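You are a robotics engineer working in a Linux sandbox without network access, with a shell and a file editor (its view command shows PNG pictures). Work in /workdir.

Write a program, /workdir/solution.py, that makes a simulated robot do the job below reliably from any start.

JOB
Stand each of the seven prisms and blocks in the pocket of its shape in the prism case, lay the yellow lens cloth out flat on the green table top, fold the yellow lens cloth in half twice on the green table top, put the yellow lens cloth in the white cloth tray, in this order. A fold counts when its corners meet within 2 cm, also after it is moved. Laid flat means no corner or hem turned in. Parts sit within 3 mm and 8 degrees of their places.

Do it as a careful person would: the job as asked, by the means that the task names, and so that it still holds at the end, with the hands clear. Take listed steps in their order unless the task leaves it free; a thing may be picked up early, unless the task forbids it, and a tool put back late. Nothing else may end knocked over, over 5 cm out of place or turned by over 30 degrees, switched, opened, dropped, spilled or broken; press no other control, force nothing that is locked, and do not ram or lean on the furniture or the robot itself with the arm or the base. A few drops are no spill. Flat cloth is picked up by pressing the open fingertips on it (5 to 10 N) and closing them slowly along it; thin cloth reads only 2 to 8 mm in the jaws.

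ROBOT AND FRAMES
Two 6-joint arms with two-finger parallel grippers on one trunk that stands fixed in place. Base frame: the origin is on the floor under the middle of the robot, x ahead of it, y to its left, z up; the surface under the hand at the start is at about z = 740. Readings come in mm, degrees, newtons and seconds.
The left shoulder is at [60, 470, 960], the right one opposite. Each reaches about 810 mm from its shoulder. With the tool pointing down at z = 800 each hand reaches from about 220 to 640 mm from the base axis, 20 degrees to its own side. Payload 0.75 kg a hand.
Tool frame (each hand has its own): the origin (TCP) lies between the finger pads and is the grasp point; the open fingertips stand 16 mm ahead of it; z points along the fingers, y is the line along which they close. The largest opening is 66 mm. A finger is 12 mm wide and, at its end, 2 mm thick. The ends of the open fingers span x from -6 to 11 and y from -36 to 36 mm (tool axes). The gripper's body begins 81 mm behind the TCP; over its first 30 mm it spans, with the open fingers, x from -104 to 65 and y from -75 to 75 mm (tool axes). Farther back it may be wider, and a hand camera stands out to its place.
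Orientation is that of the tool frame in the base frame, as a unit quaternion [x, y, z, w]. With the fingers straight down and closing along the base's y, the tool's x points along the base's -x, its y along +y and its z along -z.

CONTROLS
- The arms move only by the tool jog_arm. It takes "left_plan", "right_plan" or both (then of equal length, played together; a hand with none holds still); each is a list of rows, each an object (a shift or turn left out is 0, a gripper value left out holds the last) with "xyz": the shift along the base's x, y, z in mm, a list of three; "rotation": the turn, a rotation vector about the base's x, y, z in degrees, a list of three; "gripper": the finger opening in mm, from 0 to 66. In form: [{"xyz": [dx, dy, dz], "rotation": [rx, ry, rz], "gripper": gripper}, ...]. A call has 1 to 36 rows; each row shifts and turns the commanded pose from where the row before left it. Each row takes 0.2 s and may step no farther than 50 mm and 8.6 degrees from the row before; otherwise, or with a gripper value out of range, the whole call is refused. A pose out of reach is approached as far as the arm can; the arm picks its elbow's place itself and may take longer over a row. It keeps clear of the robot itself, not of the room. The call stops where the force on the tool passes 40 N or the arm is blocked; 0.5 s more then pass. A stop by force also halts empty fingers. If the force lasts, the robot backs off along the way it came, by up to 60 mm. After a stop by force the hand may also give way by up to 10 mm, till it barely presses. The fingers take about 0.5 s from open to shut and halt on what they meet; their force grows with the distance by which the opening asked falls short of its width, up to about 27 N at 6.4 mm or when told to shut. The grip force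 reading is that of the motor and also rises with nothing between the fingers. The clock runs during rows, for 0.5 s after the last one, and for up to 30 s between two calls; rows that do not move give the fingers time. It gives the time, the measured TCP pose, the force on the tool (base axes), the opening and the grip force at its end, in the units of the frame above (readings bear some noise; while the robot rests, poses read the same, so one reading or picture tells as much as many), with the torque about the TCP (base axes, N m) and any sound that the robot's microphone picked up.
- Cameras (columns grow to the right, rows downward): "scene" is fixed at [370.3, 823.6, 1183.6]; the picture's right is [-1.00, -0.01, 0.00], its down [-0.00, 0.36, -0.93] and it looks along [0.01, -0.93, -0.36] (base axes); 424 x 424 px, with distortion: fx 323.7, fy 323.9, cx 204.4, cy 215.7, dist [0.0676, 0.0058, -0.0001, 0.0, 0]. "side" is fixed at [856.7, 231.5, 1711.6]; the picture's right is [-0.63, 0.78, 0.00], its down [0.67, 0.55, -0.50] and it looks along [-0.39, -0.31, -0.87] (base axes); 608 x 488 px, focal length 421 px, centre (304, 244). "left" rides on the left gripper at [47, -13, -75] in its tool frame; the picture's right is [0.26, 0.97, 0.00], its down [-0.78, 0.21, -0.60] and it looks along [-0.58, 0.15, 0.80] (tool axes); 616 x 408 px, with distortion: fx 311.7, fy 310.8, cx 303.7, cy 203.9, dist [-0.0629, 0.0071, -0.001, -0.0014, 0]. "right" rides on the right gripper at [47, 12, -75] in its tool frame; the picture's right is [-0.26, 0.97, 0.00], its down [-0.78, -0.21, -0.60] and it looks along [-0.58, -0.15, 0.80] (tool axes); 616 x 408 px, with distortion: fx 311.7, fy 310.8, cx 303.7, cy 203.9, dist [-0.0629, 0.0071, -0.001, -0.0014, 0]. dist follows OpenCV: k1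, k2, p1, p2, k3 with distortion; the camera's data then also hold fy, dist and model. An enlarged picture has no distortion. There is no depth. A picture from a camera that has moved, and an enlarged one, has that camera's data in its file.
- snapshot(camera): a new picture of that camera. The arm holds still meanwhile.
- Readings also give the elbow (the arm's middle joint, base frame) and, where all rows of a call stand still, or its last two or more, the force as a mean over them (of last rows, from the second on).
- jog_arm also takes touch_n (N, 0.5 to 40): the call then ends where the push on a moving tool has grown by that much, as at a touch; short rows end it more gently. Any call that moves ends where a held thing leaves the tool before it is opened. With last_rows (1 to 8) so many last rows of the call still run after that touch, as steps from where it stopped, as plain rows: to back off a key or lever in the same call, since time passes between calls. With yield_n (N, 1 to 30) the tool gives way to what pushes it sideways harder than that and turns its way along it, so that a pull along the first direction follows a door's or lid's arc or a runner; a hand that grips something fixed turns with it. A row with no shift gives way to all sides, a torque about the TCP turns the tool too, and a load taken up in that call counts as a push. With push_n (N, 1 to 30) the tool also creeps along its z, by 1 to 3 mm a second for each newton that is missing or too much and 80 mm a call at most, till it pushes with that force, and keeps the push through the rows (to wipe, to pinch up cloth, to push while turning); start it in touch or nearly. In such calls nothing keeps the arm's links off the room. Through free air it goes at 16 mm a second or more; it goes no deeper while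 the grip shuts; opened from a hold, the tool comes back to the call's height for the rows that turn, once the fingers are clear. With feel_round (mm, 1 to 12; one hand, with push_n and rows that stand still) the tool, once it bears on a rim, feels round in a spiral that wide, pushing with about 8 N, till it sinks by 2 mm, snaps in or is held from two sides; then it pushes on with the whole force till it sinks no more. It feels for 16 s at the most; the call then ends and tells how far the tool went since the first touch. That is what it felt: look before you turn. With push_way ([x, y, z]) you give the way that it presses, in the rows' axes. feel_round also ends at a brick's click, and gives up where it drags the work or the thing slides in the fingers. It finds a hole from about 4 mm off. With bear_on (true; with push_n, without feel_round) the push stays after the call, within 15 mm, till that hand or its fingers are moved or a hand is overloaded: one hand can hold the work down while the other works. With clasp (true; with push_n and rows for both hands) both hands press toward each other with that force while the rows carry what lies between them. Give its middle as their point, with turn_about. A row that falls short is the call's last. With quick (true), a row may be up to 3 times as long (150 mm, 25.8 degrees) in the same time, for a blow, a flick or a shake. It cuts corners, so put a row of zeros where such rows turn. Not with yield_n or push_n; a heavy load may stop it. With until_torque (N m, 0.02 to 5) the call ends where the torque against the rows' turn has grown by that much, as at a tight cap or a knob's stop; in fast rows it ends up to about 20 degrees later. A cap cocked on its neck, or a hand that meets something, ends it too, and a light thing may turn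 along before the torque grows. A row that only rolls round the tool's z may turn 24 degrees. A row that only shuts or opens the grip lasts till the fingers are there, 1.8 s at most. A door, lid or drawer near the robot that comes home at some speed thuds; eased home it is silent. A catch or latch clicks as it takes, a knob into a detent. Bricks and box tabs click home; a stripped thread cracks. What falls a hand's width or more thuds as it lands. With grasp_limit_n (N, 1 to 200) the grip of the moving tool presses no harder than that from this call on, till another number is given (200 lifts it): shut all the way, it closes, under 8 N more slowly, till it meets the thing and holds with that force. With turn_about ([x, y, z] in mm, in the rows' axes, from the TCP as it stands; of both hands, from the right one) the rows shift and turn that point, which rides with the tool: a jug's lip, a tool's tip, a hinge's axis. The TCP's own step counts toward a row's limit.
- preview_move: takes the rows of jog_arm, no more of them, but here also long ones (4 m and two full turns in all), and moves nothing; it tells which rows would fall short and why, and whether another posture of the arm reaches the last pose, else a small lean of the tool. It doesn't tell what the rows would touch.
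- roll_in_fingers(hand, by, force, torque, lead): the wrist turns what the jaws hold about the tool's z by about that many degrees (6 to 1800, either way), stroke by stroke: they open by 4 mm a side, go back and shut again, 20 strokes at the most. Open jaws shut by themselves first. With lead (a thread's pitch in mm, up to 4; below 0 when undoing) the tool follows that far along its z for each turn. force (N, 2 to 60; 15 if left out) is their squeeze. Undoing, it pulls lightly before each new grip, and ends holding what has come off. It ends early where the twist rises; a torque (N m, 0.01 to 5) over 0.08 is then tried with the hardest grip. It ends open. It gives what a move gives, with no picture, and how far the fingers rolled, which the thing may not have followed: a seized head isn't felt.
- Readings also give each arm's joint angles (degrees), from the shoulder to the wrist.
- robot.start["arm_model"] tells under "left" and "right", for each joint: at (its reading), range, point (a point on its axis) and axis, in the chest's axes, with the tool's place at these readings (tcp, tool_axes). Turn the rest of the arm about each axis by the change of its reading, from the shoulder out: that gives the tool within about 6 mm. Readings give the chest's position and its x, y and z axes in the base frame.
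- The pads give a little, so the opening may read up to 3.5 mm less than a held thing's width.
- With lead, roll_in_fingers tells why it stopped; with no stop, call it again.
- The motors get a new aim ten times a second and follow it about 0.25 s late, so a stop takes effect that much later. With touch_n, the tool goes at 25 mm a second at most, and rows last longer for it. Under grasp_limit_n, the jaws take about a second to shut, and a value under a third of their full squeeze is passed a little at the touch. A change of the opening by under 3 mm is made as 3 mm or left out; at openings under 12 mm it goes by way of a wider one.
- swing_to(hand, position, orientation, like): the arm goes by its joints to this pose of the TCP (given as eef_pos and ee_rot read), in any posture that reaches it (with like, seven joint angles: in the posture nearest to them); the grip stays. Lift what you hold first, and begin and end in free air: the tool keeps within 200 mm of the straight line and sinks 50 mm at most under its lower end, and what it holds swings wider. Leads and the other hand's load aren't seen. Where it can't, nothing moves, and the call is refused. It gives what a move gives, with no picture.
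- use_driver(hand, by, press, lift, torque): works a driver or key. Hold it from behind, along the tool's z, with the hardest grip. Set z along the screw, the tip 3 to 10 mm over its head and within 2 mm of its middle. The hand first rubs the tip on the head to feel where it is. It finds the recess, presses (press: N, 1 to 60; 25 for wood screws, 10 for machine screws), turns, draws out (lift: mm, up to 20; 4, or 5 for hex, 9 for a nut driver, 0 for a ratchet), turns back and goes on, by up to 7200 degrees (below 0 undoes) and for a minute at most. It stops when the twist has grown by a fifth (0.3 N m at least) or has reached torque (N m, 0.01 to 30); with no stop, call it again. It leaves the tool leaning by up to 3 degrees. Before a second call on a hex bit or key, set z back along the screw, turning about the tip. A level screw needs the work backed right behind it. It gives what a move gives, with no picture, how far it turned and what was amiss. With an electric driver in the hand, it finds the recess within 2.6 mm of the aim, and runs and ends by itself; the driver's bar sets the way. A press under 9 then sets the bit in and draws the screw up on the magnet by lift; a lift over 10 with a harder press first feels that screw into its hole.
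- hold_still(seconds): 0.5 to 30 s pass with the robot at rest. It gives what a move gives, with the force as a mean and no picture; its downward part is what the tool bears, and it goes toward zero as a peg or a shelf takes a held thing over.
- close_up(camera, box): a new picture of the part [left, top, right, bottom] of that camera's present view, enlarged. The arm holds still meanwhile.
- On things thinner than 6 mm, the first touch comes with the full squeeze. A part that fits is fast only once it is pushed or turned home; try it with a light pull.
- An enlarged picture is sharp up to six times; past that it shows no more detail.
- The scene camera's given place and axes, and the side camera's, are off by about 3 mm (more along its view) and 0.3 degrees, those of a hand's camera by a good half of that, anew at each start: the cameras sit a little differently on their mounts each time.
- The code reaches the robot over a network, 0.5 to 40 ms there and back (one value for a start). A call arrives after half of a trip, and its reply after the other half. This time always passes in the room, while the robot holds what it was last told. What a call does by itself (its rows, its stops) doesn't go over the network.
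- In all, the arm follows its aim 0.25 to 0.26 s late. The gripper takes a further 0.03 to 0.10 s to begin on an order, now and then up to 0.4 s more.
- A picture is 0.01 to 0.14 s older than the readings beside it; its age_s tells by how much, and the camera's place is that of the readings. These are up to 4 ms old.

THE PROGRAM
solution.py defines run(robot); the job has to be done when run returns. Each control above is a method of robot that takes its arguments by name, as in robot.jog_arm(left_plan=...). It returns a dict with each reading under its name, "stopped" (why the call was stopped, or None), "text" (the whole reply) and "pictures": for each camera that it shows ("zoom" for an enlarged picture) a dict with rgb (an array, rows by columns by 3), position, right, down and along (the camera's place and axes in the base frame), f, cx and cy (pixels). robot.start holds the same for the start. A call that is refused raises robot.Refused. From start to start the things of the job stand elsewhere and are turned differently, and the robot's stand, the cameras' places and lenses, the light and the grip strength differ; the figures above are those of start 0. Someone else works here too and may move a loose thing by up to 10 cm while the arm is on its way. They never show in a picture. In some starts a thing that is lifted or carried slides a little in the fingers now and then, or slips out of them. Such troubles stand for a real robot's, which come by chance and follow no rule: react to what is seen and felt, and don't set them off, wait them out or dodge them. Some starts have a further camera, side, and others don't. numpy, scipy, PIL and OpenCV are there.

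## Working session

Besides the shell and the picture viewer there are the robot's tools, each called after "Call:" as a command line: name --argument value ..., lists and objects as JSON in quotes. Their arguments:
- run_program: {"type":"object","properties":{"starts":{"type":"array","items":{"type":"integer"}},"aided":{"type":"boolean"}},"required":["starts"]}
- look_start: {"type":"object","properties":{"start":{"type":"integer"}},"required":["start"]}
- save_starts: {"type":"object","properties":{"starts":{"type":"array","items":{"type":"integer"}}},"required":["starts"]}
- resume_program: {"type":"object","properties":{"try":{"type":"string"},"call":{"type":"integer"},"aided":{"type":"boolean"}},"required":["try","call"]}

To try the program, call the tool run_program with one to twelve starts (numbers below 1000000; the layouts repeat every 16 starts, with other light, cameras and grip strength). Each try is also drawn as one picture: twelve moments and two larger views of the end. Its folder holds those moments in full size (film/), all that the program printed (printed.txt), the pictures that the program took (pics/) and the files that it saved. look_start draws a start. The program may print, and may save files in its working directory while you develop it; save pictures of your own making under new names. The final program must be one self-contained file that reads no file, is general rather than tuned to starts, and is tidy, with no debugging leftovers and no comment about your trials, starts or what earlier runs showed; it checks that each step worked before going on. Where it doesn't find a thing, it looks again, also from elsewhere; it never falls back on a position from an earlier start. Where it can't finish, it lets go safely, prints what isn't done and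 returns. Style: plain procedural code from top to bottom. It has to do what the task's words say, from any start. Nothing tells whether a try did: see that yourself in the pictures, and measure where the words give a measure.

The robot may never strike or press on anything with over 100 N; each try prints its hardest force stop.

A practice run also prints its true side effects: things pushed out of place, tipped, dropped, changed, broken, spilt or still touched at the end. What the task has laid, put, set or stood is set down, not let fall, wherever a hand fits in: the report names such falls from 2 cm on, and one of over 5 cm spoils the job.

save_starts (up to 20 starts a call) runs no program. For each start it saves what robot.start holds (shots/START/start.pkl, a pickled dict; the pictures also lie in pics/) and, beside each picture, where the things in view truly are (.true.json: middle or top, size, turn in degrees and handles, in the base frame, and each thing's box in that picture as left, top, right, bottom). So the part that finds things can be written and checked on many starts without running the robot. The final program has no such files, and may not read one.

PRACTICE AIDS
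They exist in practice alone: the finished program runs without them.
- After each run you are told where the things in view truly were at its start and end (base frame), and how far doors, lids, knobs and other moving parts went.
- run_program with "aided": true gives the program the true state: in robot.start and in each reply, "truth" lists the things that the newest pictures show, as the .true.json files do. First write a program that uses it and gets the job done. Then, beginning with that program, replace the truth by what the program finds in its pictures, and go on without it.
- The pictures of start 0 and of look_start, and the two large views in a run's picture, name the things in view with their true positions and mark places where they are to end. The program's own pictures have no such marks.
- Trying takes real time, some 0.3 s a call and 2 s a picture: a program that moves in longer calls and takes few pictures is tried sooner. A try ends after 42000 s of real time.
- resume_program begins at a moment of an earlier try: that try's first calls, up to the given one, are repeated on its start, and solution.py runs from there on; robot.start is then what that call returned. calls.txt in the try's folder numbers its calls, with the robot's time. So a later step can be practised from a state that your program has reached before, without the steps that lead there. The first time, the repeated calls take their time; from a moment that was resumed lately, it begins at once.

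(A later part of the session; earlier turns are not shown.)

```bash
cd /workdir; cat src/60_handle.py
```

```text
# ---------------------------------------------------------------- handling the prisms, with the left hand

CARRY_Z = TABLE_Z + 47.0
# The face of the robot's own platform, with the margin that the arms keep from it.
PLATFORM = np.array([[183.0, y, z] for y in range(-800, 800, 12) for z in range(836, 745, -15)])
# Ways to pinch a prism: the heading along which the fingers close, a point of that line, and how unsteady it is.
PINCHES = {
    "triangular prism": [(angle, (0, 0), 0.0) for angle in (30, 90, 150)],
    "half round block": [(90, (0, 0), 0.0), (0, (0, -12.0), 60.0)],
    "right angle prism": [(45, (0, 0), 0.0), (0, (0, -16.0), 30.0), (90, (-16.0, 0), 30.0), (135, (0, 0), 90.0)],
    "oblong block": [(0, (0, 0), 0.0), (90, (0, 0), 3.0)],
    "round rod lens": [(angle, (0, 0), 0.0) for angle in range(0, 180, 15)],
    "splitter cube": [(0, (0, 0), 0.0), (90, (0, 0), 0.0)],
    "trapezoid prism": [(90, (0, 0), 0.0), (33, (-7.0, 0), 40.0), (147, (7.0, 0), 40.0), (0, (0, -10.0), 120.0)],
}


def end_swap(name):
    """The half turn that swaps a prism's ends and leaves its shape as it is: every shape has a mirror line."""
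    return np.zeros(3), to_matrix(180.0 * bearing(45.0 if name == "right angle prism" else 90.0))


def righted(name, pose):
    return pose if pose[1][2, 2] >= 0 else compose(pose, end_swap(name))


def is_lying(pose):
    return abs(pose[1][2, 2]) < 0.7


def seat(name, yaw=0.0):
    """Pose of a prism that stands in its pocket."""
    return compose(world["case"], (lifted(POCKETS[name], PRISM_LENGTH / 2 - POCKET_DEPTH), turn(2, yaw)))


def shifted(pose, by):
    return pose[0] + by, pose[1]


def obstacles(but):
    """Points on all that stands about, except for the prism `but`."""
    poses = dict(world["loose"], **{name: seat(name) for name in world["seated"]})
    points = [apply(pose, wire_frame(name, 4.0)[0]) for name, pose in poses.items() if name != but]
    lid = grid_on(-CASE_HALF, CASE_HALF + 0.1, 7.0, 0.0).reshape(-1, 3)
    return np.concatenate(points + [apply(world["case"], lid), PLATFORM])


def across(name, angle, point):
    """Middle and width of a prism along a closing direction."""
    extent = (OUTLINES[name] - point) @ bearing(angle)[:2]
    return lifted(point, 0.0) + bearing(angle) * (extent.max() + extent.min()) / 2, np.ptp(extent)


def upright_holds(name):
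    """Holds on a prism's upper half: (the tool's pose in the prism's frame, width, cost)."""
    for (angle, point, unsteady), side, lean in itertools.product(
            PINCHES[name], (-90, 90), (0, 12, -12, 24, -24, 34, -34, 44)):
        middle, width = across(name, angle, point)
        R = pointing(angle + side, lean)
        under = 5.0 * R[2, 2] - 6.5 * abs(R[2, 0])
        yield (middle - UP * under - 11.0 * R[:, 2], R), width, unsteady + 0.5 * abs(lean)


def any_holds(name, pose):
    """Holds on a prism that lies or leans. The slanting ones let a quarter turn about the closing line stand it up."""
    down = -pose[1][2]
    floor = max(apply(pose, corners_of(name))[:, 2].min(), FOAM_Z if over_case(pose[0]) else TABLE_Z)
    lines = [(bearing(angle), *across(name, angle, point), unsteady) for angle, point, unsteady in PINCHES[name]]
    lines = [line for line in lines if abs(line[0] @ down) < 0.3] + [(UP, centroid(name), PRISM_LENGTH, 0.0)]
    for (axis, middle, width, unsteady), side, lean in itertools.product(
            lines, (1, -1), (0, 20, -20, 35, -36, -39, -42, 48, 51, 54)):
        ahead = unit(down - (down @ axis) * axis)
        R = np.c_[np.cross(side * axis, ahead), side * axis, ahead] @ turn(1, -lean)
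        hold = (middle - 10.0 * R[:, 2], R)
        lack = max(0.0, floor + 2.5 - lowest_point(compose(pose, hold), width))
        if lack < 5.0 and abs(axis @ down) < 0.55:
            yield shifted(hold, -lack * down), width, unsteady + 3.0 * lack + 0.1 * abs(lean)


def strain(pose, gape, points, retreat):
    """How awkward a pose of the tool is, or None if it or the way back from it is out of reach or cramped."""
    q, back = posture_for("left", pose), posture_for("left", shifted(pose, retreat))
    if q is None or back is None or np.abs(q - back).max() > 50.0 or lowest_point(pose, gape) < TABLE_Z - 1.5:
        return None
    points = points[np.abs(points - pose[0]).max(axis=1) < 170.0]
    room = min(clearance(way, gape, points[points[:, 2] > FOAM_Z + 1.0]) for way in (pose, shifted(pose, retreat / 2)))
    if room < 3.0 or clearance(pose, gape, points) < 1.5 or apply(pose, BODY_CORNERS)[:, 2].min() < TABLE_Z + 15.0:
        return None
    bent = max(0.0, 50.0 - q[2]) + max(0.0, 35.0 - q[4]) + 0.1 * abs(q[3]) + 0.03 * abs(q[5])
    return 3.0 * max(0.0, 10.0 - room) + bent


def best_transfer(name, pose, holds, goals):
    """The best way to take a prism from `pose` to one of the poses `goals`: (cost, hold, width, goal), or None."""
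    points, best = obstacles(name), None
    for hold, width, cost in sorted(holds, key=lambda option: option[2]):
        if best and cost > best[0]:
            break
        grasp = compose(pose, hold)
        cost += 60.0 * sum(np.all(np.less(gap(grasp, missed), (12.0, 25.0))) for missed in world["missed"])
        taking = strain(grasp, min(width + 14.0, 66.0), points, -45.0 * grasp[1][:, 2])
        for goal in goals if taking is not None else []:
            leaving = strain(compose(goal, hold), width + 8.0, points, 40.0 * UP)
            if leaving is not None and (best is None or cost + taking + leaving < best[0]):
                best = (cost + taking + leaving, hold, width, goal)
    return best


def seats(name):
    return [seat(name, yaw) for yaw in range(0, 360, PERIODS.get(name, 360))]


def close_look(spot, tilt, side):
    """An enlarged picture of the surroundings of a spot; None if the hand cannot get there."""
    outward = heading(spot - world["left"]["shoulder"])
    q = viewpoint("left", spot, 200.0, sight_line(outward + side, tilt), (300, 130))
    return look("left", box_corners(spot, [36, 36, 20])) if q is not None and swing("left", q, grip=66.0) else None


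def shows(view, spot):
    pixel = project(view, spot)
    return inside(view, pixel, 15.0) and not finger_mask(view)[int(pixel[1]), int(pixel[0])]


def over_case(point, margin=0.0):
    return bool(np.all(np.abs(apply(inverse(world["case"]), point)[:2]) < CASE_HALF[:2] + margin))


def examine(spots, views):
    """Tell which of the missing prisms rest at these spots, looking closer where the views leave doubt."""
    for spot in spots:
        names = [name for name in OUTLINES if name not in world["seated"] and name not in world["loose"]]
        known = list(world["loose"].values()) + [seat(name) for name in world["seated"]]
        if not names or any(np.linalg.norm((pose[0] - spot)[:2]) < 17.0 for pose in known):
            continue
        floors = [FOAM_Z - POCKET_DEPTH, FOAM_Z - 3.0] if over_case(spot) else [TABLE_Z]
        share, seeing = 0.0, [view for view in views if shows(view, spot)]
        for closer in (False, True):
            if closer and share < 0.65:
                seeing = [view for view in (close_look(spot, *way) for way in ((5, 0), (32, 60), (32, -60))) if view]
            if share < 0.65 and len(seeing) > 1:
                share, name, pose = max((identify(seeing, spot, names, z) for z in floors), key=lambda fit: fit[0])
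        if share > 0.6:
            world["loose"][name] = righted(name, pose)


def look_at_case(side=0.0, tilt=15.0):
    """Find the case anew and look at it with the left hand. Gives the picture, or None."""
    for searched in (False, True):
        if searched and not locate_case():
            break
        away = world["case"][0] - world["left"]["shoulder"]
        q = viewpoint("left", world["case"][0], 280.0, sight_line(heading(away) + side, tilt), (300, 150))
        if q is not None and swing("left", q, grip=66.0):
            view = look("left")
            fit = sight_case(view)
            if fit:
                world["case"] = level(fit[0])
                return view
    return None


def survey():
    """Look over the left arm's part of the table until all loose prisms are found."""
    world["loose"], views = {}, [view for view in [look_at_case()] if view]
    rounds = [[(340, 130, -90), (350, 330, -90), (350, 480, 90), (420, 250, 90), (400, 330, 0)],
              [(330, 30, -45), (480, 80, -90), (520, 300, 0), (500, 520, 90), (340, 620, 90), (330, 300, 45)],
              [(400, -80, -60), (620, 150, -45), (650, 400, 0), (600, 620, 45), (420, 700, 60)]]
    for places in rounds:
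        for x, y, roll in places:
            q = viewpoint("left", np.array([x, y, TABLE_Z]), 310.0, sight_line(roll, 12.0), (300, 170), roll)
            if q is not None and swing("left", q, grip=66.0):
                views.append(look("left"))
        world["surveyed"] = views
        spots = [spot for spot in glass_spots(views, TABLE_Z + 16.0) if spot[0] > 225.0 and not over_case(spot, -5.0)]
        examine(spots + [spot for spot in glass_spots(views, FOAM_Z + 13.0) if over_case(spot, 10.0)], views)
        if len(world["loose"]) + len(world["seated"]) == len(OUTLINES):
            break


def free_spots(name, near):
    """A few places on the bare table with room for a prism and the hand round it, the handiest first."""
    grid, views = grid_on((260, -60), (620, 700), 5.0, TABLE_Z), world["surveyed"]
    share, count = share_seen(views, [table_and_glass(view)[0] for view in views], grid)
    bare = np.pad((share > 0.6) & (count > 0.5), 1)
    room = np.minimum(ndimage.distance_transform_edt(bare)[1:-1, 1:-1] * 5.0 + 25.0,
                      cKDTree(obstacles(name)[:, :2]).query(grid[..., :2])[0])
    reach = np.linalg.norm((grid - world["left"]["shoulder"])[..., :2], axis=2)
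    way = np.linalg.norm(grid - near, axis=2)
    merit, spots = np.minimum(room, 100.0) - 0.15 * np.abs(reach - 430.0) - 0.05 * way - 1e3 * (room < 55.0), []
    while len(spots) < 5 and merit.max() > -500.0:
        spots.append(grid[np.unravel_index(merit.argmax(), merit.shape)])
        merit[np.linalg.norm(grid - spots[-1], axis=2) < 60.0] = -1e3
    return spots


def on_table(name, spot, ways):
    """Poses of a prism that touches the table at a spot, oriented in these ways and turned all round."""
    return [(spot - UP * (corners_of(name) @ way[2]).min(), turn(2, yaw) @ way)
            for way in ways for yaw in range(0, 360, 30)]


def rests_at(name, spot, upright):
    """Poses in which a prism rests on the table at a spot: on either end, or else on its broad sides."""
    if upright:
        ways = [np.eye(3), end_swap(name)[1]]
    else:
        ends = np.array([OUTLINES[name], np.roll(OUTLINES[name], -1, axis=0)]) - centroid(name)[:2]
        footing = np.abs((ends * unit(ends[1] - ends[0])).sum(axis=2)).min(axis=0)
        downs = side_normals(name)[footing > 0.5 * footing.max()]
        ways = [np.array([UP, np.cross(UP, down), -down]) for down in downs[::max(1, len(downs) // 8)]]
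    return on_table(name, spot, ways)


def tipping_transfer(name, pose, holds, spot):
    """A transfer that takes a prism by its ends and leans it so far that it settles on one of them; or None."""
    transfers = []
    for hold, width, cost in holds:
        footing = ((corners_of(name) - centroid(name)) @ hold[1][:, 2]).max()
        if abs(hold[1][2, 1]) > 0.9 and footing > 17.0:
            goals = on_table(name, spot, [pointing(0.0) @ turn(0, side * 50.0) @ hold[1].T for side in (1, -1)])
            transfers.append(best_transfer(name, pose, [(hold, width, cost - 3.0 * footing)], goals))
    return min(filter(None, transfers), key=lambda option: option[0], default=None)


def way_round(name, pose, spots, may_lie=True):
    """A transfer to the bare table from which a prism can go into its pocket, or at least be stood up; or None."""
    holds = any_holds(name, pose) if pose[1][2, 2] < 0.9 else upright_holds(name)
    holds, fallback = [hold for hold in holds if best_transfer(name, pose, [hold], [pose])], None
    for upright in (True, False):
        for spot in spots:
            transfers = [best_transfer(name, pose, holds, [goal]) for goal in rests_at(name, spot, upright)]
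            for transfer in sorted(filter(None, transfers), key=lambda option: option[0])[:8]:
                goal = righted(name, transfer[3])
                if not may_lie or (best_transfer(name, goal, upright_holds(name), seats(name)) if upright
                                   else way_round(name, goal, spots[:2], False)):
                    return transfer
                fallback = fallback or (transfer if upright else None)
        for spot in spots:
            fallback = fallback or tipping_transfer(name, pose, holds, spot)
        if fallback or not may_lie:
            return fallback
    return None


def holding():
    return opening("left") > 8.0 and world["readings"]["left_gripper_force"] > 4.0


def pick(name, hold, width):
    """Take a loose prism and lift it. Gives its pose in the tool's frame, or None if that failed."""
    pose, gape = world["loose"][name], min(width + 14.0, 66.0)
    grasp = compose(pose, hold)
    q = posture_for("left", shifted(grasp, -45.0 * grasp[1][:, 2]))
    if q is None or not swing("left", q, floor=CARRY_Z + 15.0, grip=66.0):
        return None
    patch = patch_of(look("left", box_corners(pose[0], [30, 30, 18])), pose[0], 0.25)
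    above = FOAM_Z if over_case(pose[0]) else -np.inf
    pose, share = track_prism([patch], name, pose, 4.0, (0.1, 0.1, 2.0, 0.4, 0.4, 0.03), above)
    grasp = compose(pose, hold)
    if share < 0.6 or not move({"left": [shifted(grasp, -20.0 * grasp[1][:, 2])]}, 15.0, {"left": gape}):
        return None
    move({"left": [shifted(grasp, -4.0 * grasp[1][:, 2])]}, 6.0)
    settle({"left": grasp}, 0.9, 5)
    world["missed"].append(grasp)
    if gap(tool("left"), grasp)[0] > 5.0:
        move({"left": [shifted(tool("left"), -45.0 * grasp[1][:, 2])]}, 15.0)
        return None
    held = compose(inverse(tool("left")), pose)
    held[0][1] -= compose(inverse(tool("left")), grasp)[0][1]
    set_grips({"left": width - 2.0}, 3)
    set_grips({"left": 0.0})
    del world["loose"][name]
    raise_load(name, held)
    if not holding():
        return None
    world["missed"].pop()
    return held


def raise_load(name, held):
    lack = CARRY_Z - lowest_point(tool("left"), opening("left"), apply(held, corners_of(name)))
    move({"left": [shifted(tool("left"), lack * UP)]}, 15.0)


def carry(name, held, goal):
    """Take the held prism to a place at carrying height over `goal`. Tells whether it got there."""
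    over = compose(shifted(goal, (CARRY_Z - apply(goal, corners_of(name))[:, 2].min()) * UP), inverse(held))
    q = posture_for("left", over, margin=0.5)
    return q is not None and swing("left", q, CARRY_Z, 30.0, load=apply(held, corners_of(name))) and holding()


def see_held(view, name, held, above=-np.inf):
    """The pose of the held prism in the tool's frame as a picture shows it, or None."""
    pose = compose(tool("left"), held)
    patch = patch_of(view, pose[0], 0.16, 42.0)
    for reach, slack in ((3.0, 1.0), (8.0, 0.3)):
        fit, share = track_prism([patch], name, pose, reach, slack * np.array([0.3, 0.3, 0.6, 0.1, 0.1, 0.03]), above)
        if share > 0.55 and holding():
            return compose(inverse(tool("left")), fit)
    return None


def see_pocket(view, name, held):
    """Fit the case round a pocket, in a picture taken with its prism in the hand. Tells whether that worked."""
    hidden = hidden_mask(view, [(name, compose(tool("left"), held))])
    for reach, spread, length in ((3.0, (1.5, 1.5, 0.3, 0.1, 0.1, 0.7), 60.0), (12.0, (6, 6, 1, 0.3, 0.3, 3), 120.0)):
        fit = track_case(view, level(world["case"]), reach, hidden, spread, POCKETS[name])
        if fit and fit[2] > length:
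            world["case"] = fit[0]
            return True
    return False


def let_go(by=10.0):
    set_grips({"left": opening("left") + by}, 2)
    move({"left": [shifted(tool("left"), 45.0 * UP)]}, 12.0)


def set_down(name, held, goal):
    """Set the held prism on the table at `goal` and see how it rests. Tells whether it got there."""
    if not carry(name, held, goal):
        return False
    held = see_held(look("left"), name, held) or held
    for pose in (compose(goal, inverse(held)), tool("left")):
        height = apply(compose(pose, held), corners_of(name))[:, 2].min() - TABLE_Z
        if move({"left": [shifted(pose, (5.0 - height) * UP)]}, 10.0):
            break
    move({"left": [shifted(tool("left"), -7.0 * UP)]}, 2.0)
    if 0.5 < abs(goal[1][2, 2]) < 0.9:
        set_grips({"left": 58.0}, 6)
        move({"left": [shifted(tool("left"), -35.0 * unit(lifted(tool("left")[1][:, 2], 0.0)))]}, 5.0)
    let_go(16.0)
    examine([lifted(apply(goal, centroid(name)), TABLE_Z + 15.0)], [])
    return True


def put_aside(name, held):
    """Get the held prism out of the hand: onto the bare table or, failing that, straight down."""
    points = obstacles(name)
    for upright, spot in itertools.product((True, False), free_spots(name, tool("left")[0])):
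        costs = [(strain(compose(goal, inverse(held)), opening("left") + 10.0, points, 40.0 * UP), goal)
                 for goal in rests_at(name, spot, upright)]
        costs = [(cost + 0.2 * gap(goal, compose(tool("left"), held))[1], goal) for cost, goal in costs if cost is not None]
        if not holding() or costs and set_down(name, held, min(costs, key=lambda option: option[0])[1]):
            return
    floor = FOAM_Z if over_case(tool("left")[0], 15.0) else TABLE_Z
    move({"left": [shifted(tool("left"), (floor - apply(compose(tool("left"), held), corners_of(name))[:, 2].min()) * UP)]}, 5.0)
    let_go(16.0)


def misplacement(name, pose, goal):
    """How far the corners of a prism's foot are, at worst, from being right over those of `goal`."""
    foot = corners_of(name)[:len(OUTLINES[name])]
    if name == "round rod lens":
        foot = foot.mean(axis=0, keepdims=True)
    return np.linalg.norm((apply(pose, foot) - apply(goal, foot))[:, :2], axis=1).max()


def insert(name, held, yaw):
    """Stand the held prism in its pocket. Gives None when it is in, else its last known pose in the tool's frame."""
    def lower_to(height, speed):
        return move({"left": [compose(shifted(seat(name, yaw), (POCKET_DEPTH + height) * UP), inverse(held))]}, speed)

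    def height_now():
        return compose(tool("left"), held)[0][2] - seat(name)[0][2] - POCKET_DEPTH

    def measure():
        nonlocal held
        view = look("left")
        seen = see_held(view, name, held, FOAM_Z + 0.5)
        held = seen or held
        return seen is not None and see_pocket(view, name, held)

    if not (carry(name, held, seat(name, yaw)) and measure()):
        if not (holding() and locate_case() and carry(name, held, seat(name, yaw)) and measure()):
            return held
    for _ in range(6):
        if not (lower_to(5.0, 10.0) and measure() or lower_to(25.0, 10.0) and measure() and lower_to(5.0, 10.0)):
            break
        for tries in range(14):
            lower_to(2.0, 5.0)
            if misplacement(name, compose(tool("left"), held), seat(name, yaw)) < 0.4 + 0.04 * tries:
                break
        lower_to(-5.0, 2.0)
        if height_now() < -2.2:
            lower_to(-POCKET_DEPTH, 3.0)
            lower_to(-POCKET_DEPTH - 4.0, 2.0)
            held = see_held(look("left"), name, held, FOAM_Z + 0.5) or held
            if height_now() < 2.5 - POCKET_DEPTH and holding():
                let_go()
                return None
    raise_load(name, held)
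    return held


def check_seats():
    """Look at the case from three sides and keep as seated only the prisms that stand right in their pockets."""
    views = [view for view in (look_at_case(*way) for way in ((-60, 30), (60, 30), (0, 10))) if view]
    for name, yaw in list(world["seated"].items()):
        goal = seat(name, yaw)
        patches = [patch_of(view, goal[0]) for view in views if shows(view, goal[0])]
        pose, share = track_prism(patches, name, goal, 4.0, above=FOAM_Z + 1.0)
        if share < 0.5 or gap(pose, goal)[0] > 3.5 or pose[1][2, 2] < np.cos(np.radians(6.0)):
            del world["seated"][name]


def next_transfer():
    """The prism to move next, its transfer, and whether that ends in the pocket. Far pockets come first."""
    names = sorted(world["loose"], key=lambda name: (
        not over_case(world["loose"][name][0]), -np.linalg.norm(seat(name)[0] - world["left"]["shoulder"])))
    for name in names:
        pose = world["loose"][name]
        transfer = None if is_lying(pose) else best_transfer(name, pose, upright_holds(name), seats(name))
        if transfer:
            return name, transfer, True
    for name in names:
        transfer = way_round(name, world["loose"][name], free_spots(name, world["loose"][name][0]))
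        if transfer:
            return name, transfer, False
    return None, None, False


def stand_prisms():
    """Bring all prisms into their pockets. Tells whether they are seen to stand there."""
    for _ in range(30):
        if len(world["seated"]) == len(OUTLINES):
            check_seats()
            if len(world["seated"]) == len(OUTLINES):
                return True
        if not world["loose"]:
            survey()
        name, transfer, final = next_transfer()
        held = transfer and pick(name, *transfer[1:3])
        if held and final:
            yaw = heading((world["case"][1].T @ transfer[3][1])[:, 0])
            held = insert(name, held, yaw)
            world["case"] = level(world["case"])
            if held is None:
                world["seated"][name] = yaw
                continue
        elif held and set_down(name, held, transfer[3]) and name in world["loose"]:
            continue
        if held and holding():
            put_aside(name, held)
        world["loose"] = {}
    return False
```

```bash
cd /workdir; cat src/30_see.py src/45_calibrate.py src/90_start.py; cat dev/hooks.py dev/trace.py dev/off.py dev/mk.sh dev/sheet.py dev/e8.py
```

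```text
# ---------------------------------------------------------------- pictures

def as_view(picture):
    """A picture free of distortion, with its camera's pose and lens."""
    rgb, focal = np.asarray(picture["rgb"]), float(picture["f"])
    centre = np.array([picture["cx"], picture["cy"]]) - 0.5
    if picture.get("dist") is not None:
        lens = np.array([[focal, 0, centre[0]], [0, picture.get("fy", focal), centre[1]], [0, 0, 1.0]])
        plain = np.array([[focal, 0, centre[0]], [0, focal, centre[1]], [0, 0, 1.0]])
        maps = cv2.initUndistortRectifyMap(lens, np.asarray(picture["dist"], float), None, plain,
                                           rgb.shape[1::-1], cv2.CV_32FC1)
        rgb = cv2.remap(rgb, *maps, cv2.INTER_CUBIC, borderMode=cv2.BORDER_REPLICATE)
    u, _, vt = np.linalg.svd(np.array([picture["right"], picture["down"], picture["along"]], float).T)
    return {"rgb": rgb.astype(np.float32), "focal": focal, "centre": centre,
            "pose": (np.array(picture["position"], float), u @ vt)}


def project(view, points):
    local = (np.asarray(points, float) - view["pose"][0]) @ view["pose"][1]
    return local[..., :2] / np.maximum(local[..., 2:], 1e-3) * view["focal"] + view["centre"]


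def on_plane(view, pixels, z):
    """Where the rays through these pixels meet the height z."""
    flat = (np.asarray(pixels, float) - view["centre"]) / view["focal"]
    rays = np.concatenate([flat, np.ones_like(flat[..., :1])], axis=-1) @ view["pose"][1].T
    return view["pose"][0] + rays * (z - view["pose"][0][2]) / np.minimum(rays[..., 2:], -1e-3)


def inside(view, pixels, border=0.0):
    height, width = view["rgb"].shape[:2]
    return np.all((pixels >= border) & (pixels <= np.array([width, height]) - 1 - border), axis=-1)


def sample(image, pixels):
    """Values of an image at a two-dimensional array of pixels; zero outside."""
    pixels = np.clip(pixels, -1e4, 1e4).astype(np.float32)
    return cv2.remap(image.astype(np.float32, copy=False), pixels[..., 0], pixels[..., 1], cv2.INTER_LINEAR)


def bare_view(camera):
    """What a camera would see now, without taking the picture."""
    view = dict(world["lenses"][camera])
    if camera in HANDS:
        view["pose"] = compose(tool(camera), camera_mount(camera))
    return view


def look(camera, around=None):
    """Take a picture, enlarged on the points `around` if any are given."""
    whole, box = bare_view(camera), None
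    if around is not None:
        size, pixels = np.array(whole["rgb"].shape[1::-1]), project(whole, around)
        low, high = np.clip(pixels.min(axis=0), 0, size), np.clip(pixels.max(axis=0), 0, size)
        half = size * max(((high - low) / size).max(), 1 / 6) / 2
        middle = np.clip((low + high) / 2, half, size - half)
        if half[0] < 0.42 * size[0]:
            box = [int(round(v)) for v in np.r_[middle - half, middle + half]]
    if box is None:
        view = as_view(world["robot"].snapshot(camera=camera)["pictures"][camera])
    else:
        view = as_view(world["robot"].close_up(camera=camera, box=box)["pictures"]["zoom"])
    view["camera"] = camera
    if camera in HANDS:
        view.update(pose=whole["pose"], q=world[camera]["q"].copy(), opening=opening(camera))
    return view


def grid_on(low, high, step, z):
    """Points on a level plane: rows run along y, columns along x."""
    x, y = np.meshgrid(np.arange(low[0], high[0], step), np.arange(low[1], high[1], step))
    return np.stack([x, y, np.full_like(x, z)], axis=-1)


def edge_normals(view, points, tangents):
    """Pixels of points on edges, and the edges' normals in the picture."""
    pixels = project(view, points)
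    along = unit(project(view, points + 0.1 * tangents) - pixels)
    return pixels, np.c_[-along[:, 1], along[:, 0]]


def edge_slopes(view, points, normals, pivot):
    """How far points move along their normals, in pixels, for a shift (mm) and turn (degrees) about `pivot`."""
    position, R = view["pose"]
    local = (points - position) @ R
    depth = local[:, 2:]
    per_mm = np.c_[normals, -(normals * local[:, :2]).sum(axis=1, keepdims=True) / depth] @ R.T * view["focal"] / depth
    return np.c_[per_mm, np.radians(np.cross(points - pivot, per_mm))]


def strongest_step(strength, offsets):
    """For each row of edge strengths: the offset of its peak, to a fraction of a pixel, and the peak's height."""
    peak, height = strength.argmax(axis=1), strength.max(axis=1)
    close = np.abs(offsets - offsets[peak][:, None]) < 1.6
    weight = np.clip(strength - 0.6 * height[:, None], 0, None) * close + 1e-9
    return (weight * offsets).sum(axis=1) / weight.sum(axis=1), height * (peak > 0) * (peak < len(offsets) - 1)


def robust_step(slopes, misses, scale, prior, step=0.0):
    """Least squares that shrugs off misses well beyond `scale`. Gives the step and its information."""
    step = step + np.zeros(slopes.shape[1])
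    for width in (3.0, 2.0, 1.4, 1.0, 1.0):
        weight = 1.0 / (1.0 + ((misses - slopes @ step) / (width * scale)) ** 2) ** 2
        information = slopes.T @ (slopes * weight[:, None]) + prior
        step = np.linalg.solve(information, slopes.T @ (weight * misses))
    return step, information


def nudged(pose, step):
    return pose[0] + step[:3], to_matrix(step[3:]) @ pose[1]


def viewpoint(hand, target, distance, direction, pixel=(300, 150), roll=None):
    """Joints that put `target` at that pixel of the hand's camera, seen as nearly as possible from
    `distance` along `direction`. `roll` asks for a heading of the tool. None if there are none."""
    lens, mount, best = world["lenses"][hand], camera_mount(hand), (np.inf, None)
    ray = mount[1] @ unit(np.r_[(np.array(pixel) - lens["centre"]) / lens["focal"], 1.0])
    away = unit(lifted(target - world[hand]["shoulder"], 0.0))
    for give in (0.0, 0.15, 0.3, 0.5, 0.8, 1.2):
        sight = unit(unit(direction) + give * away)
        base = Rotation.align_vectors([sight], [ray])[0].as_matrix()
        for spin in range(0, 360, 20):
            R = to_matrix(sight * spin) @ base
            pose = (target - sight * distance * (1 + 0.3 * give) - R @ mount[0], R)
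            q = posture_for(hand, pose, margin=3.0)
            if q is None or lowest_point(pose) < TABLE_Z + 75.0 or pose[0][0] < 240.0:
                continue
            cost = 200.0 * give + 0.25 * np.abs(q - world[hand]["q"]).max() + 0.1 * abs(q[3])
            cost += 0.0 if roll is None else abs(wrap(heading(R[:, 1]) - 90.0 - roll))
            best = min(best, (cost, q), key=lambda option: option[0])
    return best[1]


def sight_line(outward, tilt):
    """A direction that looks down, tilted toward a heading."""
    return bearing(outward) * np.sin(np.radians(tilt)) - UP * np.cos(np.radians(tilt))


def level(pose):
    return lifted(pose[0], FOAM_Z), turn(2, heading(pose[1][:, 0]))


def hidden_mask(view, prisms=()):
    """What the fingers, the seated prisms and some other (name, pose) prisms cover in a picture."""
    hidden = finger_mask(view).astype(np.uint8)
    for name, pose in [(name, seat(name)) for name in world["seated"]] + list(prisms):
        pixels = project(view, apply(pose, corners_of(name) * 1.04)).clip(-2e4, 2e4)
        cv2.fillConvexPoly(hidden, cv2.convexHull(pixels.astype(np.int32)), 1)
    return hidden


def sight_case(view, anew=False):
    """Fit the case in a picture, near where it was last seen or else anywhere. None if that fails."""
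    fit = None if anew else track_case(view, world["case"], 10.0, hidden_mask(view))
    if fit is None or fit[2] < 300.0:
        rough = find_case(view)
        fit = rough and track_case(view, rough, 12.0, finger_mask(view))
    return fit if fit and fit[2] > 200.0 else None


def locate_case():
    """Find the case with the fixed cameras or, failing that, with the left hand's. Tells whether it was found."""
    for camera in [c for c in ("side", "scene") if c in world["lenses"]]:
        rough = find_case(look(camera))
        if rough:
            view = look(camera, apply(rough, box_corners([0, 0, 0], CASE_HALF + 15.0)))
            fit = track_case(view, rough, 12.0, finger_mask(view))
            world["case"] = level(fit[0] if fit else rough)
            return True
    for y in (300.0, 50.0, 550.0):
        q = viewpoint("left", np.array([560.0, y, TABLE_Z]), 420.0, sight_line(0.0, 20.0))
        fit = q is not None and swing("left", q, grip=66.0) and sight_case(look("left"), anew=True)
        if fit:
            world["case"] = level(fit[0])
            return True
    return False


# Views of the case for calibration: distance, tilt, and heading and roll away from the arm's own heading.
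CALIBRATION_VIEWS = [(300, 20, 0, 0), (260, 30, -70, -60), (330, 10, 0, -80), (260, 50, -20, -10),
                     (260, 30, 70, 60), (330, 10, 0, 80), (220, 20, 0, 0), (300, 45, 40, -40), (300, 45, -40, 50)]


def calibrate_arm(hand, hands):
    """Look at the case from many sides and fit the calibration of `hands`. Tells whether enough views agree."""
    for distance, tilt, side, roll in CALIBRATION_VIEWS:
        own = [s for s in world["sightings"] if s["hand"] == hand]
        away = world["case"][0] - world[hand]["shoulder"]
        distance += 0.8 * max(0.0, np.linalg.norm(away[:2]) - 600.0)
        q = viewpoint(hand, world["case"][0], distance, sight_line(heading(away) + side, tilt), (300, 170),
                      heading(away) + roll)
        if q is None or not swing(hand, q, grip=66.0):
            continue
        view = look(hand, apply(world["case"], box_corners([0, 0, 0], CASE_HALF + 5.0)) if len(own) > 1 else None)
        fit = sight_case(view, anew=len(own) < 2)
        if fit:
            add_sighting(view, fit, len(own) > 1)
            calibrate(hands)
    return sum(s["hand"] == hand and s["misfit"] < 8.0 for s in world["sightings"]) >= 4


def add_sighting(view, fit, trusted=True):
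    """Note a sighting, as that of a new stay if the case is clearly not where it was."""
    shift, twist = gap(level(fit[0]), world["case"])
    if trusted and (shift > 12.0 or twist > 3.0):
        world["stay"] += 1
    note_sighting(view, fit)


# ---------------------------------------------------------------- the job

def wake_up(robot):
    start = robot.start
    world.update(robot=robot, sightings=[], stay=0, case=None, loose={}, seated={}, missed=[],
                 lenses={camera: as_view(picture) for camera, picture in start["pictures"].items()})
    for hand in HANDS:
        shoulder = np.array(start["arm_model"][hand]["point"][1]) + [0.0, 0.0, start["chest position"][2]]
        world[hand] = {"shoulder": shoulder, "calibration": np.zeros(len(CALIBRATION_SPREAD)), "slack": np.zeros(6)}
        world[hand]["q"] = read_joints(hand, start)
        world[hand]["mount"] = compose(inverse(tool(hand)), world["lenses"][hand]["pose"])
    take_readings(start)


# ================= DEV HOOKS (not in the final program)
import pickle as _pk, time as _tm, traceback as _tb
_out=[]; VIEWS=[]; MOVES=[]; TRUTH={}
def log(*a):
    if not _out: _out.append(open('out.txt','w'))
    np.set_printoptions(precision=2,suppress=True,linewidth=200)
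    _out[0].write('[%d %.0fs] '%(_Rob.n,world.get('readings',{}).get('clock',0))+' '.join(('%.2f'%x if isinstance(x,float) else str(x)) for x in a)+'\n'); _out[0].flush()
class _Rob:
    n=0
    def __init__(s,r): s.r=r; s.start=r.start; s.Refused=r.Refused; s.note(r.start)
    def note(s,o):
        for t in o.get('truth') or []: TRUTH[t['name']]=t
    def __getattr__(s,name):
        def f(**k):
            o=getattr(s.r,name)(**k); _Rob.n+=1; s.note(o)
            if o.get('stopped'): log('STOPPED',name,o['stopped'][:150])
            for key in o:
                if 'short' in key: log('SHORT',key,str(o[key])[:150])
            return o
        return f
_look=look
def look(camera,around=None):
    v=_look(camera,around); v['n']=_Rob.n
    VIEWS.append(dict(v,rgb=cv2.imencode('.png',v['rgb'].astype(np.uint8))[1],tag=world.get('tag'),truth=dict(TRUTH)))
    return v
_follow=follow
def follow(paths,grips=None,**o):
    before={h:(world[h]['q'].copy(),world[h]['slack'].copy()) for h in paths}
    r=_follow(paths,grips,**o)
    for h in paths: MOVES.append((h,before[h],np.array(paths[h]),world[h]['q'].copy(),r,o))
    return r
def dump():
    _pk.dump(dict(views=VIEWS,moves=MOVES,world={k:v for k,v in world.items() if k not in('robot','readings')},truth=TRUTH),open('log.pkl','wb'))
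def dev_run(robot,fn):
    try: fn(_Rob(robot))
    except Exception: log(_tb.format_exc()); raise
    finally: log('cpu',_tm.process_time()); dump()
def _short(x):
    if isinstance(x,tuple) and len(x)==2 and isinstance(x[0],np.ndarray) and x[0].shape==(3,) and getattr(x[1],'shape',0)==(3,3):
        return '<%s tilt%.0f yaw%.0f>'%(np.round(x[0],1).tolist(),np.degrees(np.arccos(np.clip(x[1][2,2],-1,1))),heading(x[1][:,0]))
    if isinstance(x,(tuple,list)): return '('+', '.join(_short(y) for y in x[:6])+')'
    if isinstance(x,dict): return 'view' if 'rgb' in x else '{'+', '.join(k[:6]+':'+_short(v) for k,v in x.items())+'}'
    if isinstance(x,np.ndarray): return str(np.round(x,1).tolist()) if x.size<13 else 'arr'+str(x.shape)
    if isinstance(x,(float,np.floating)): return '%.2f'%x
    return str(x)[:40]
_depth=[0]
def trace(*names,args=3):
    for n in names:
        def mk(n,f):
            def g(*a,**k):
                _depth[0]+=1
                try: r=f(*a,**k)
                finally: _depth[0]-=1
                log('  '*_depth[0]+n,_short(a[:args]),'->',_short(r),'open %.1f %.1f'%(opening('left'),opening('right')))
                return r
            return g
        globals()[n]=mk(n,globals()[n])
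import glob,pickle,sys,time,json
exec(''.join(open(f).read() for f in sorted(glob.glob('/workdir/src/*.py'))))
np.set_printoptions(precision=2,suppress=True,linewidth=200)
class Fake:
    def __init__(s,n): s.start=pickle.load(open(f'/workdir/shots/{n%16}/start.pkl','rb'))
def truth0(n): return {t['name']:t for t in json.load(open(f'/workdir/shots/{n%16}/pics/000_side.true.json'))['things']}
def load(run):
    L=pickle.load(open(f'/workdir/runs/{run}/log.pkl','rb')); world.update(L['world'])
    return L
def dec(v): return dict(v,rgb=cv2.imdecode(v['rgb'],1).astype(np.float32))
def show(ims,cols,w=None,fn='/workdir/v/a.png'):
    ims=[np.clip(i,0,255).astype(np.uint8) for i in ims]; ims=[np.dstack([i]*3) if i.ndim==2 else i for i in ims]
    w=w or 1800//cols; h=int(w*ims[0].shape[0]/ims[0].shape[1]); o=[]
    for im in ims:
        s=min(w/im.shape[1],h/im.shape[0]); im=cv2.resize(im,None,fx=s,fy=s,interpolation=cv2.INTER_AREA)[:h,:w]; b=np.zeros((h,w,3),np.uint8); b[:im.shape[0],:im.shape[1]]=im; o.append(b)
    while len(o)%cols: o.append(np.zeros((h,w,3),np.uint8))
    cv2.imwrite(fn,np.vstack([np.hstack(o[i:i+cols]) for i in range(0,len(o),cols)])[:,:,::-1])
def draw_prism(im,view,name,pose,col=(255,0,0)):
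    fr=wire_frame(name,1.5); w=edges_in_sight(fr,apply(inverse(pose),view['pose'][0]))
    for p in project(view,apply(pose,fr[0][w>0])): cv2.circle(im,(int(p[0]*8),int(p[1]*8)),6,col,-1,cv2.LINE_AA,3)
    return im
def u8(v): return np.ascontiguousarray(np.clip(v['rgb'],0,255).astype(np.uint8))
#!/bin/bash
cd /workdir; cat src/*.py dev/hooks.py dev/trace.py "$@" > solution.py; python3 -m py_compile solution.py
import sys,glob,cv2,numpy as np
# sheet.py run cols width [from to] [filter]
run=sys.argv[1]; cols=int(sys.argv[2]); w=int(sys.argv[3])
fs=[f for f in sorted(glob.glob(f'runs/{run}/pics/*.png'),key=lambda f:int(f.split('/')[-1].split('_')[0])) if '/000_' not in f]
if len(sys.argv)>5: fs=fs[int(sys.argv[4]):int(sys.argv[5]) or None]
h=w*2//3; ims=[]
for f in fs:
    im=cv2.imread(f); s=min(w/im.shape[1],h/im.shape[0]); im=cv2.resize(im,None,fx=s,fy=s,interpolation=cv2.INTER_AREA)[:h,:w]
    o=np.zeros((h,w,3),np.uint8); o[:im.shape[0],:im.shape[1]]=im; cv2.putText(o,f.split('/')[-1][:-4],(3,14),0,.5,(0,255,255),1); ims.append(o)
while len(ims)%cols: ims.append(np.zeros((h,w,3),np.uint8))
cv2.imwrite('v/a.png',np.vstack([np.hstack(ims[i:i+cols]) for i in range(0,len(ims),cols)])); print(len(fs))
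trace('locate_case','calibrate_arm','look_at_case','next_transfer','pick','carry','see_pocket','set_down','put_aside','insert','check_seats','let_go','stand_prisms',args=1)
trace('see_held','identify',args=0)
_survey=survey
def survey():
    world['tag']='survey'; _survey(); world['tag']=None; log('survey',_short(world['loose']))
_tp=track_prism
def track_prism(patches,name,pose,*a,**k):
    r=_tp(patches,name,pose,*a,**k)
    if world.get('tag')!='survey': log('      tp',name[:6],r[0][0]-pose[0],to_rotvec(r[0][1]@pose[1].T),r[1]); VIEWS[-1]['fit']=(name,r[0],world['case'])
    return r
_mis=misplacement
def misplacement(name,pose,goal):
    r=_mis(name,pose,goal); log('      mis',r,'h',pose[0][2]-goal[0][2]-10); return r
def main(robot):
    wake_up(robot)
    locate_case(); calibrate_arm('left',['left']); log(world['left']['calibration'],[round(s['misfit'],1) for s in world['sightings']])
    print(stand_prisms(),world['readings']['clock'])
def run(robot): dev_run(robot,main)
```

```bash
cd /workdir; sed -n 1,60p src/40_case.py; grep -n "^def \|^[A-Z_]* =" src/40_case.py src/50_prisms.py; sed -n 1,60p src/50_prisms.py
```

```text
# ---------------------------------------------------------------- the prisms' shapes and the case

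def arc(radius, first, last, count):
    return np.array([bearing(a)[:2] * radius for a in np.linspace(first, last, count)])


# End faces, counter-clockwise, as they lie in the case.
OUTLINES = {
    "triangular prism": arc(23.09, 210, 450, 3),
    "half round block": arc(27, 0, 180, 13) - [0, 13.5],
    "right angle prism": np.array([[-18.0, -18], [18, -18], [-18, 18]]),
    "oblong block": np.array([[-11.0, -23], [11, -23], [11, 23], [-11, 23]]),
    "round rod lens": arc(13, 0, 345, 24),
    "splitter cube": np.array([[-12.5, -12.5], [12.5, -12.5], [12.5, 12.5], [-12.5, 12.5]]),
    "trapezoid prism": np.array([[-26.0, -10], [26, -10], [12, 10], [-12, 10]]),
}
POCKETS = {
    "triangular prism": (-88.0, 32.0), "half round block": (-5.0, 37.5), "right angle prism": (86.0, 36.0),
    "oblong block": (-94.0, -36.0), "round rod lens": (-40.0, -34.0), "splitter cube": (17.0, -34.0),
    "trapezoid prism": (85.0, -34.0),
}
PERIODS = {"triangular prism": 120, "oblong block": 180, "splitter cube": 90, "round rod lens": 15}
PRISM_LENGTH, POCKET_PLAY, POCKET_DEPTH = 30.0, 0.9, 10.0
FOAM_Z = TABLE_Z + 17.0
FOAM = np.array([[-120.0, -70], [120, -70], [120, 70], [-120, 70]])
CASE_HALF = np.array([127.0, 77.0, 1.0])


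def grown(outline, by):
    edges = unit(np.roll(outline, -1, axis=0) - outline)
    out = np.c_[edges[:, 1], -edges[:, 0]]
    before = np.roll(out, 1, axis=0)
    return outline + by * (out + before) / (1 + (out * before).sum(axis=1, keepdims=True))


def along_outline(outline, spacing, inset):
    """Points and tangents along the sides of a level outline, keeping off its corners."""
    points, tangents = [], []
    for a, b in zip(outline, np.roll(outline, -1, axis=0)):
        length = np.linalg.norm(b - a)
        for s in np.linspace(inset, length - inset, int(length / spacing)) if length > 9 else [length / 2]:
            points.append(lifted(a + (b - a) * s / length, 0.0))
            tangents.append(lifted((b - a) / length, 0.0))
    return np.array(points), np.array(tangents)


def pocket_outline(name):
    return grown(OUTLINES[name], POCKET_PLAY) + POCKETS[name]


def foam_mask(rgb):
    r, g, b = np.moveaxis(cv2.GaussianBlur(rgb, (0, 0), 1.0), -1, 0)
    return (b > 1.12 * g) & (b > 1.12 * r) & (b > 24) & (r > 0.36 * b)


def red_mask(rgb):
    r, g, b = np.moveaxis(cv2.GaussianBlur(rgb, (0, 0), 1.0), -1, 0)
    return (r > 1.45 * g) & (r > 1.4 * b) & (r > 35) & (g < 1.5 * b)
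src/40_case.py:5:def arc(radius, first, last, count):
src/40_case.py:10:OUTLINES = {
src/40_case.py:19:POCKETS = {
src/40_case.py:24:PERIODS = {"triangular prism": 120, "oblong block": 180, "splitter cube": 90, "round rod lens": 15}
src/40_case.py:26:FOAM_Z = TABLE_Z + 17.0
src/40_case.py:27:FOAM = np.array([[-120.0, -70], [120, -70], [120, 70], [-120, 70]])
src/40_case.py:28:CASE_HALF = np.array([127.0, 77.0, 1.0])
src/40_case.py:31:def grown(outline, by):
src/40_case.py:38:def along_outline(outline, spacing, inset):
src/40_case.py:49:def pocket_outline(name):
src/40_case.py:53:def foam_mask(rgb):
src/40_case.py:58:def red_mask(rgb):
src/40_case.py:63:def find_case(view):
src/40_case.py:88:def track_case(view, pose, reach, hidden, spread=(7.0,) * 6, pivot=(0.0, 0.0)):
src/40_case.py:120:def note_sighting(view, fit):
src/40_case.py:132:def calibrate(hands):
src/50_prisms.py:5:def corners_of(name):
src/50_prisms.py:9:def side_normals(name):
src/50_prisms.py:14:def centroid(name):
src/50_prisms.py:19:def wire_frame(name, spacing):
src/50_prisms.py:32:def edges_in_sight(frame, eye):
src/50_prisms.py:39:def finger_mask(view):
src/50_prisms.py:52:def table_and_glass(view):
src/50_prisms.py:65:def share_seen(views, masks, points):
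src/50_prisms.py:75:def glass_spots(views, z):
src/50_prisms.py:85:def patch_of(view, centre, scale=0.3, half=48.0):
src/50_prisms.py:101:def edge_strength(patch, pixels, normals):
src/50_prisms.py:108:def track_prism(patches, name, pose, reach=4.0, stiffness=(0.1, 0.1, 0.1, 0.03, 0.03, 0.03), above=-np.inf):
src/50_prisms.py:141:def nearest_peak(strength, offsets, width):
src/50_prisms.py:150:def ways_to_rest(name):
src/50_prisms.py:162:def closeness_maps(patch):
src/50_prisms.py:178:def identify(views, spot, names, floor=TABLE_Z):


# ---------------------------------------------------------------- seeing the prisms

def corners_of(name):
    return np.array([lifted(xy, z * PRISM_LENGTH / 2) for z in (-1, 1) for xy in OUTLINES[name]])


def side_normals(name):
    edges = unit(np.roll(OUTLINES[name], -1, axis=0) - OUTLINES[name])
    return np.c_[edges[:, 1], -edges[:, 0], np.zeros(len(edges))]


def centroid(name):
    moments = cv2.moments(OUTLINES[name].astype(np.float32))
    return np.array([moments["m10"], moments["m01"], 0.0]) / moments["m00"]


def wire_frame(name, spacing):
    """Points on a prism's edges, with their tangents and the normals of the two faces that meet there."""
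    outline, sides, rows = OUTLINES[name], side_normals(name), []
    for k, (a, b) in enumerate(zip(outline, np.roll(outline, -1, axis=0))):
        count = max(1, round(np.linalg.norm(b - a) / spacing))
        for t, end in itertools.product((np.arange(count) + 0.5) / count, (-1, 1)):
            rows.append([lifted(a + t * (b - a), end * PRISM_LENGTH / 2), unit(lifted(b - a, 0)), sides[k], end * UP])
        count = round(PRISM_LENGTH / spacing)
        for t in (np.arange(count) + 0.5) / count - 0.5:
            rows.append([lifted(a, t * PRISM_LENGTH), UP, sides[k], sides[k - 1]])
    return np.array(rows).transpose(1, 0, 2)


def edges_in_sight(frame, eye):
    """Weights of a wire frame's points as seen from `eye` (one or many): 1 on the outline, less on a crease."""
    points, _, first, second = frame
    facing = [eye @ normal.T > (points * normal).sum(axis=1) for normal in (first, second)]
    return (facing[0] != facing[1]) + 0.6 * (facing[0] & facing[1] & ((first * second).sum(axis=1) < 0.8))


def finger_mask(view):
    mask = np.zeros(view["rgb"].shape[:2], np.uint8)
    if view["camera"] in HANDS:
        hand = compose(view["pose"], inverse(camera_mount(view["camera"])))
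        for side, k in itertools.product((-1, 1), range(3)):
            corners = np.concatenate([finger_corners(section, view["opening"], side) for section in FINGER[k:k + 2]])
            pixels = project(view, apply(hand, corners)).clip(-2e4, 2e4)
            cv2.fillConvexPoly(mask, cv2.convexHull(pixels.astype(np.int32)), 1)
        rim = int(view["focal"] / 70) * 2 + 1
        mask = cv2.dilate(mask, np.ones((rim, rim), np.uint8))
    return mask > 0


def table_and_glass(view):
    """Masks of the bare table and of what is paler than it without being as dark as the pad."""
    r, g, b = np.moveaxis(cv2.GaussianBlur(view["rgb"], (0, 0), 0.8) + 4.0, -1, 0).clip(1.0)
    green, blue = np.log(g * g / (r * b)) / 2, np.log(b / r)
    greenish = (green > 0.06) & (np.abs(blue) < 0.35) & (g > 60)
    if greenish.sum() < 500:
        return np.zeros_like(greenish), np.zeros_like(greenish)
    fade, light = 1 - green / np.median(green[greenish]), g / np.median(g[greenish])
    neutral = np.abs(blue - np.median(blue[greenish])) < 0.25
```

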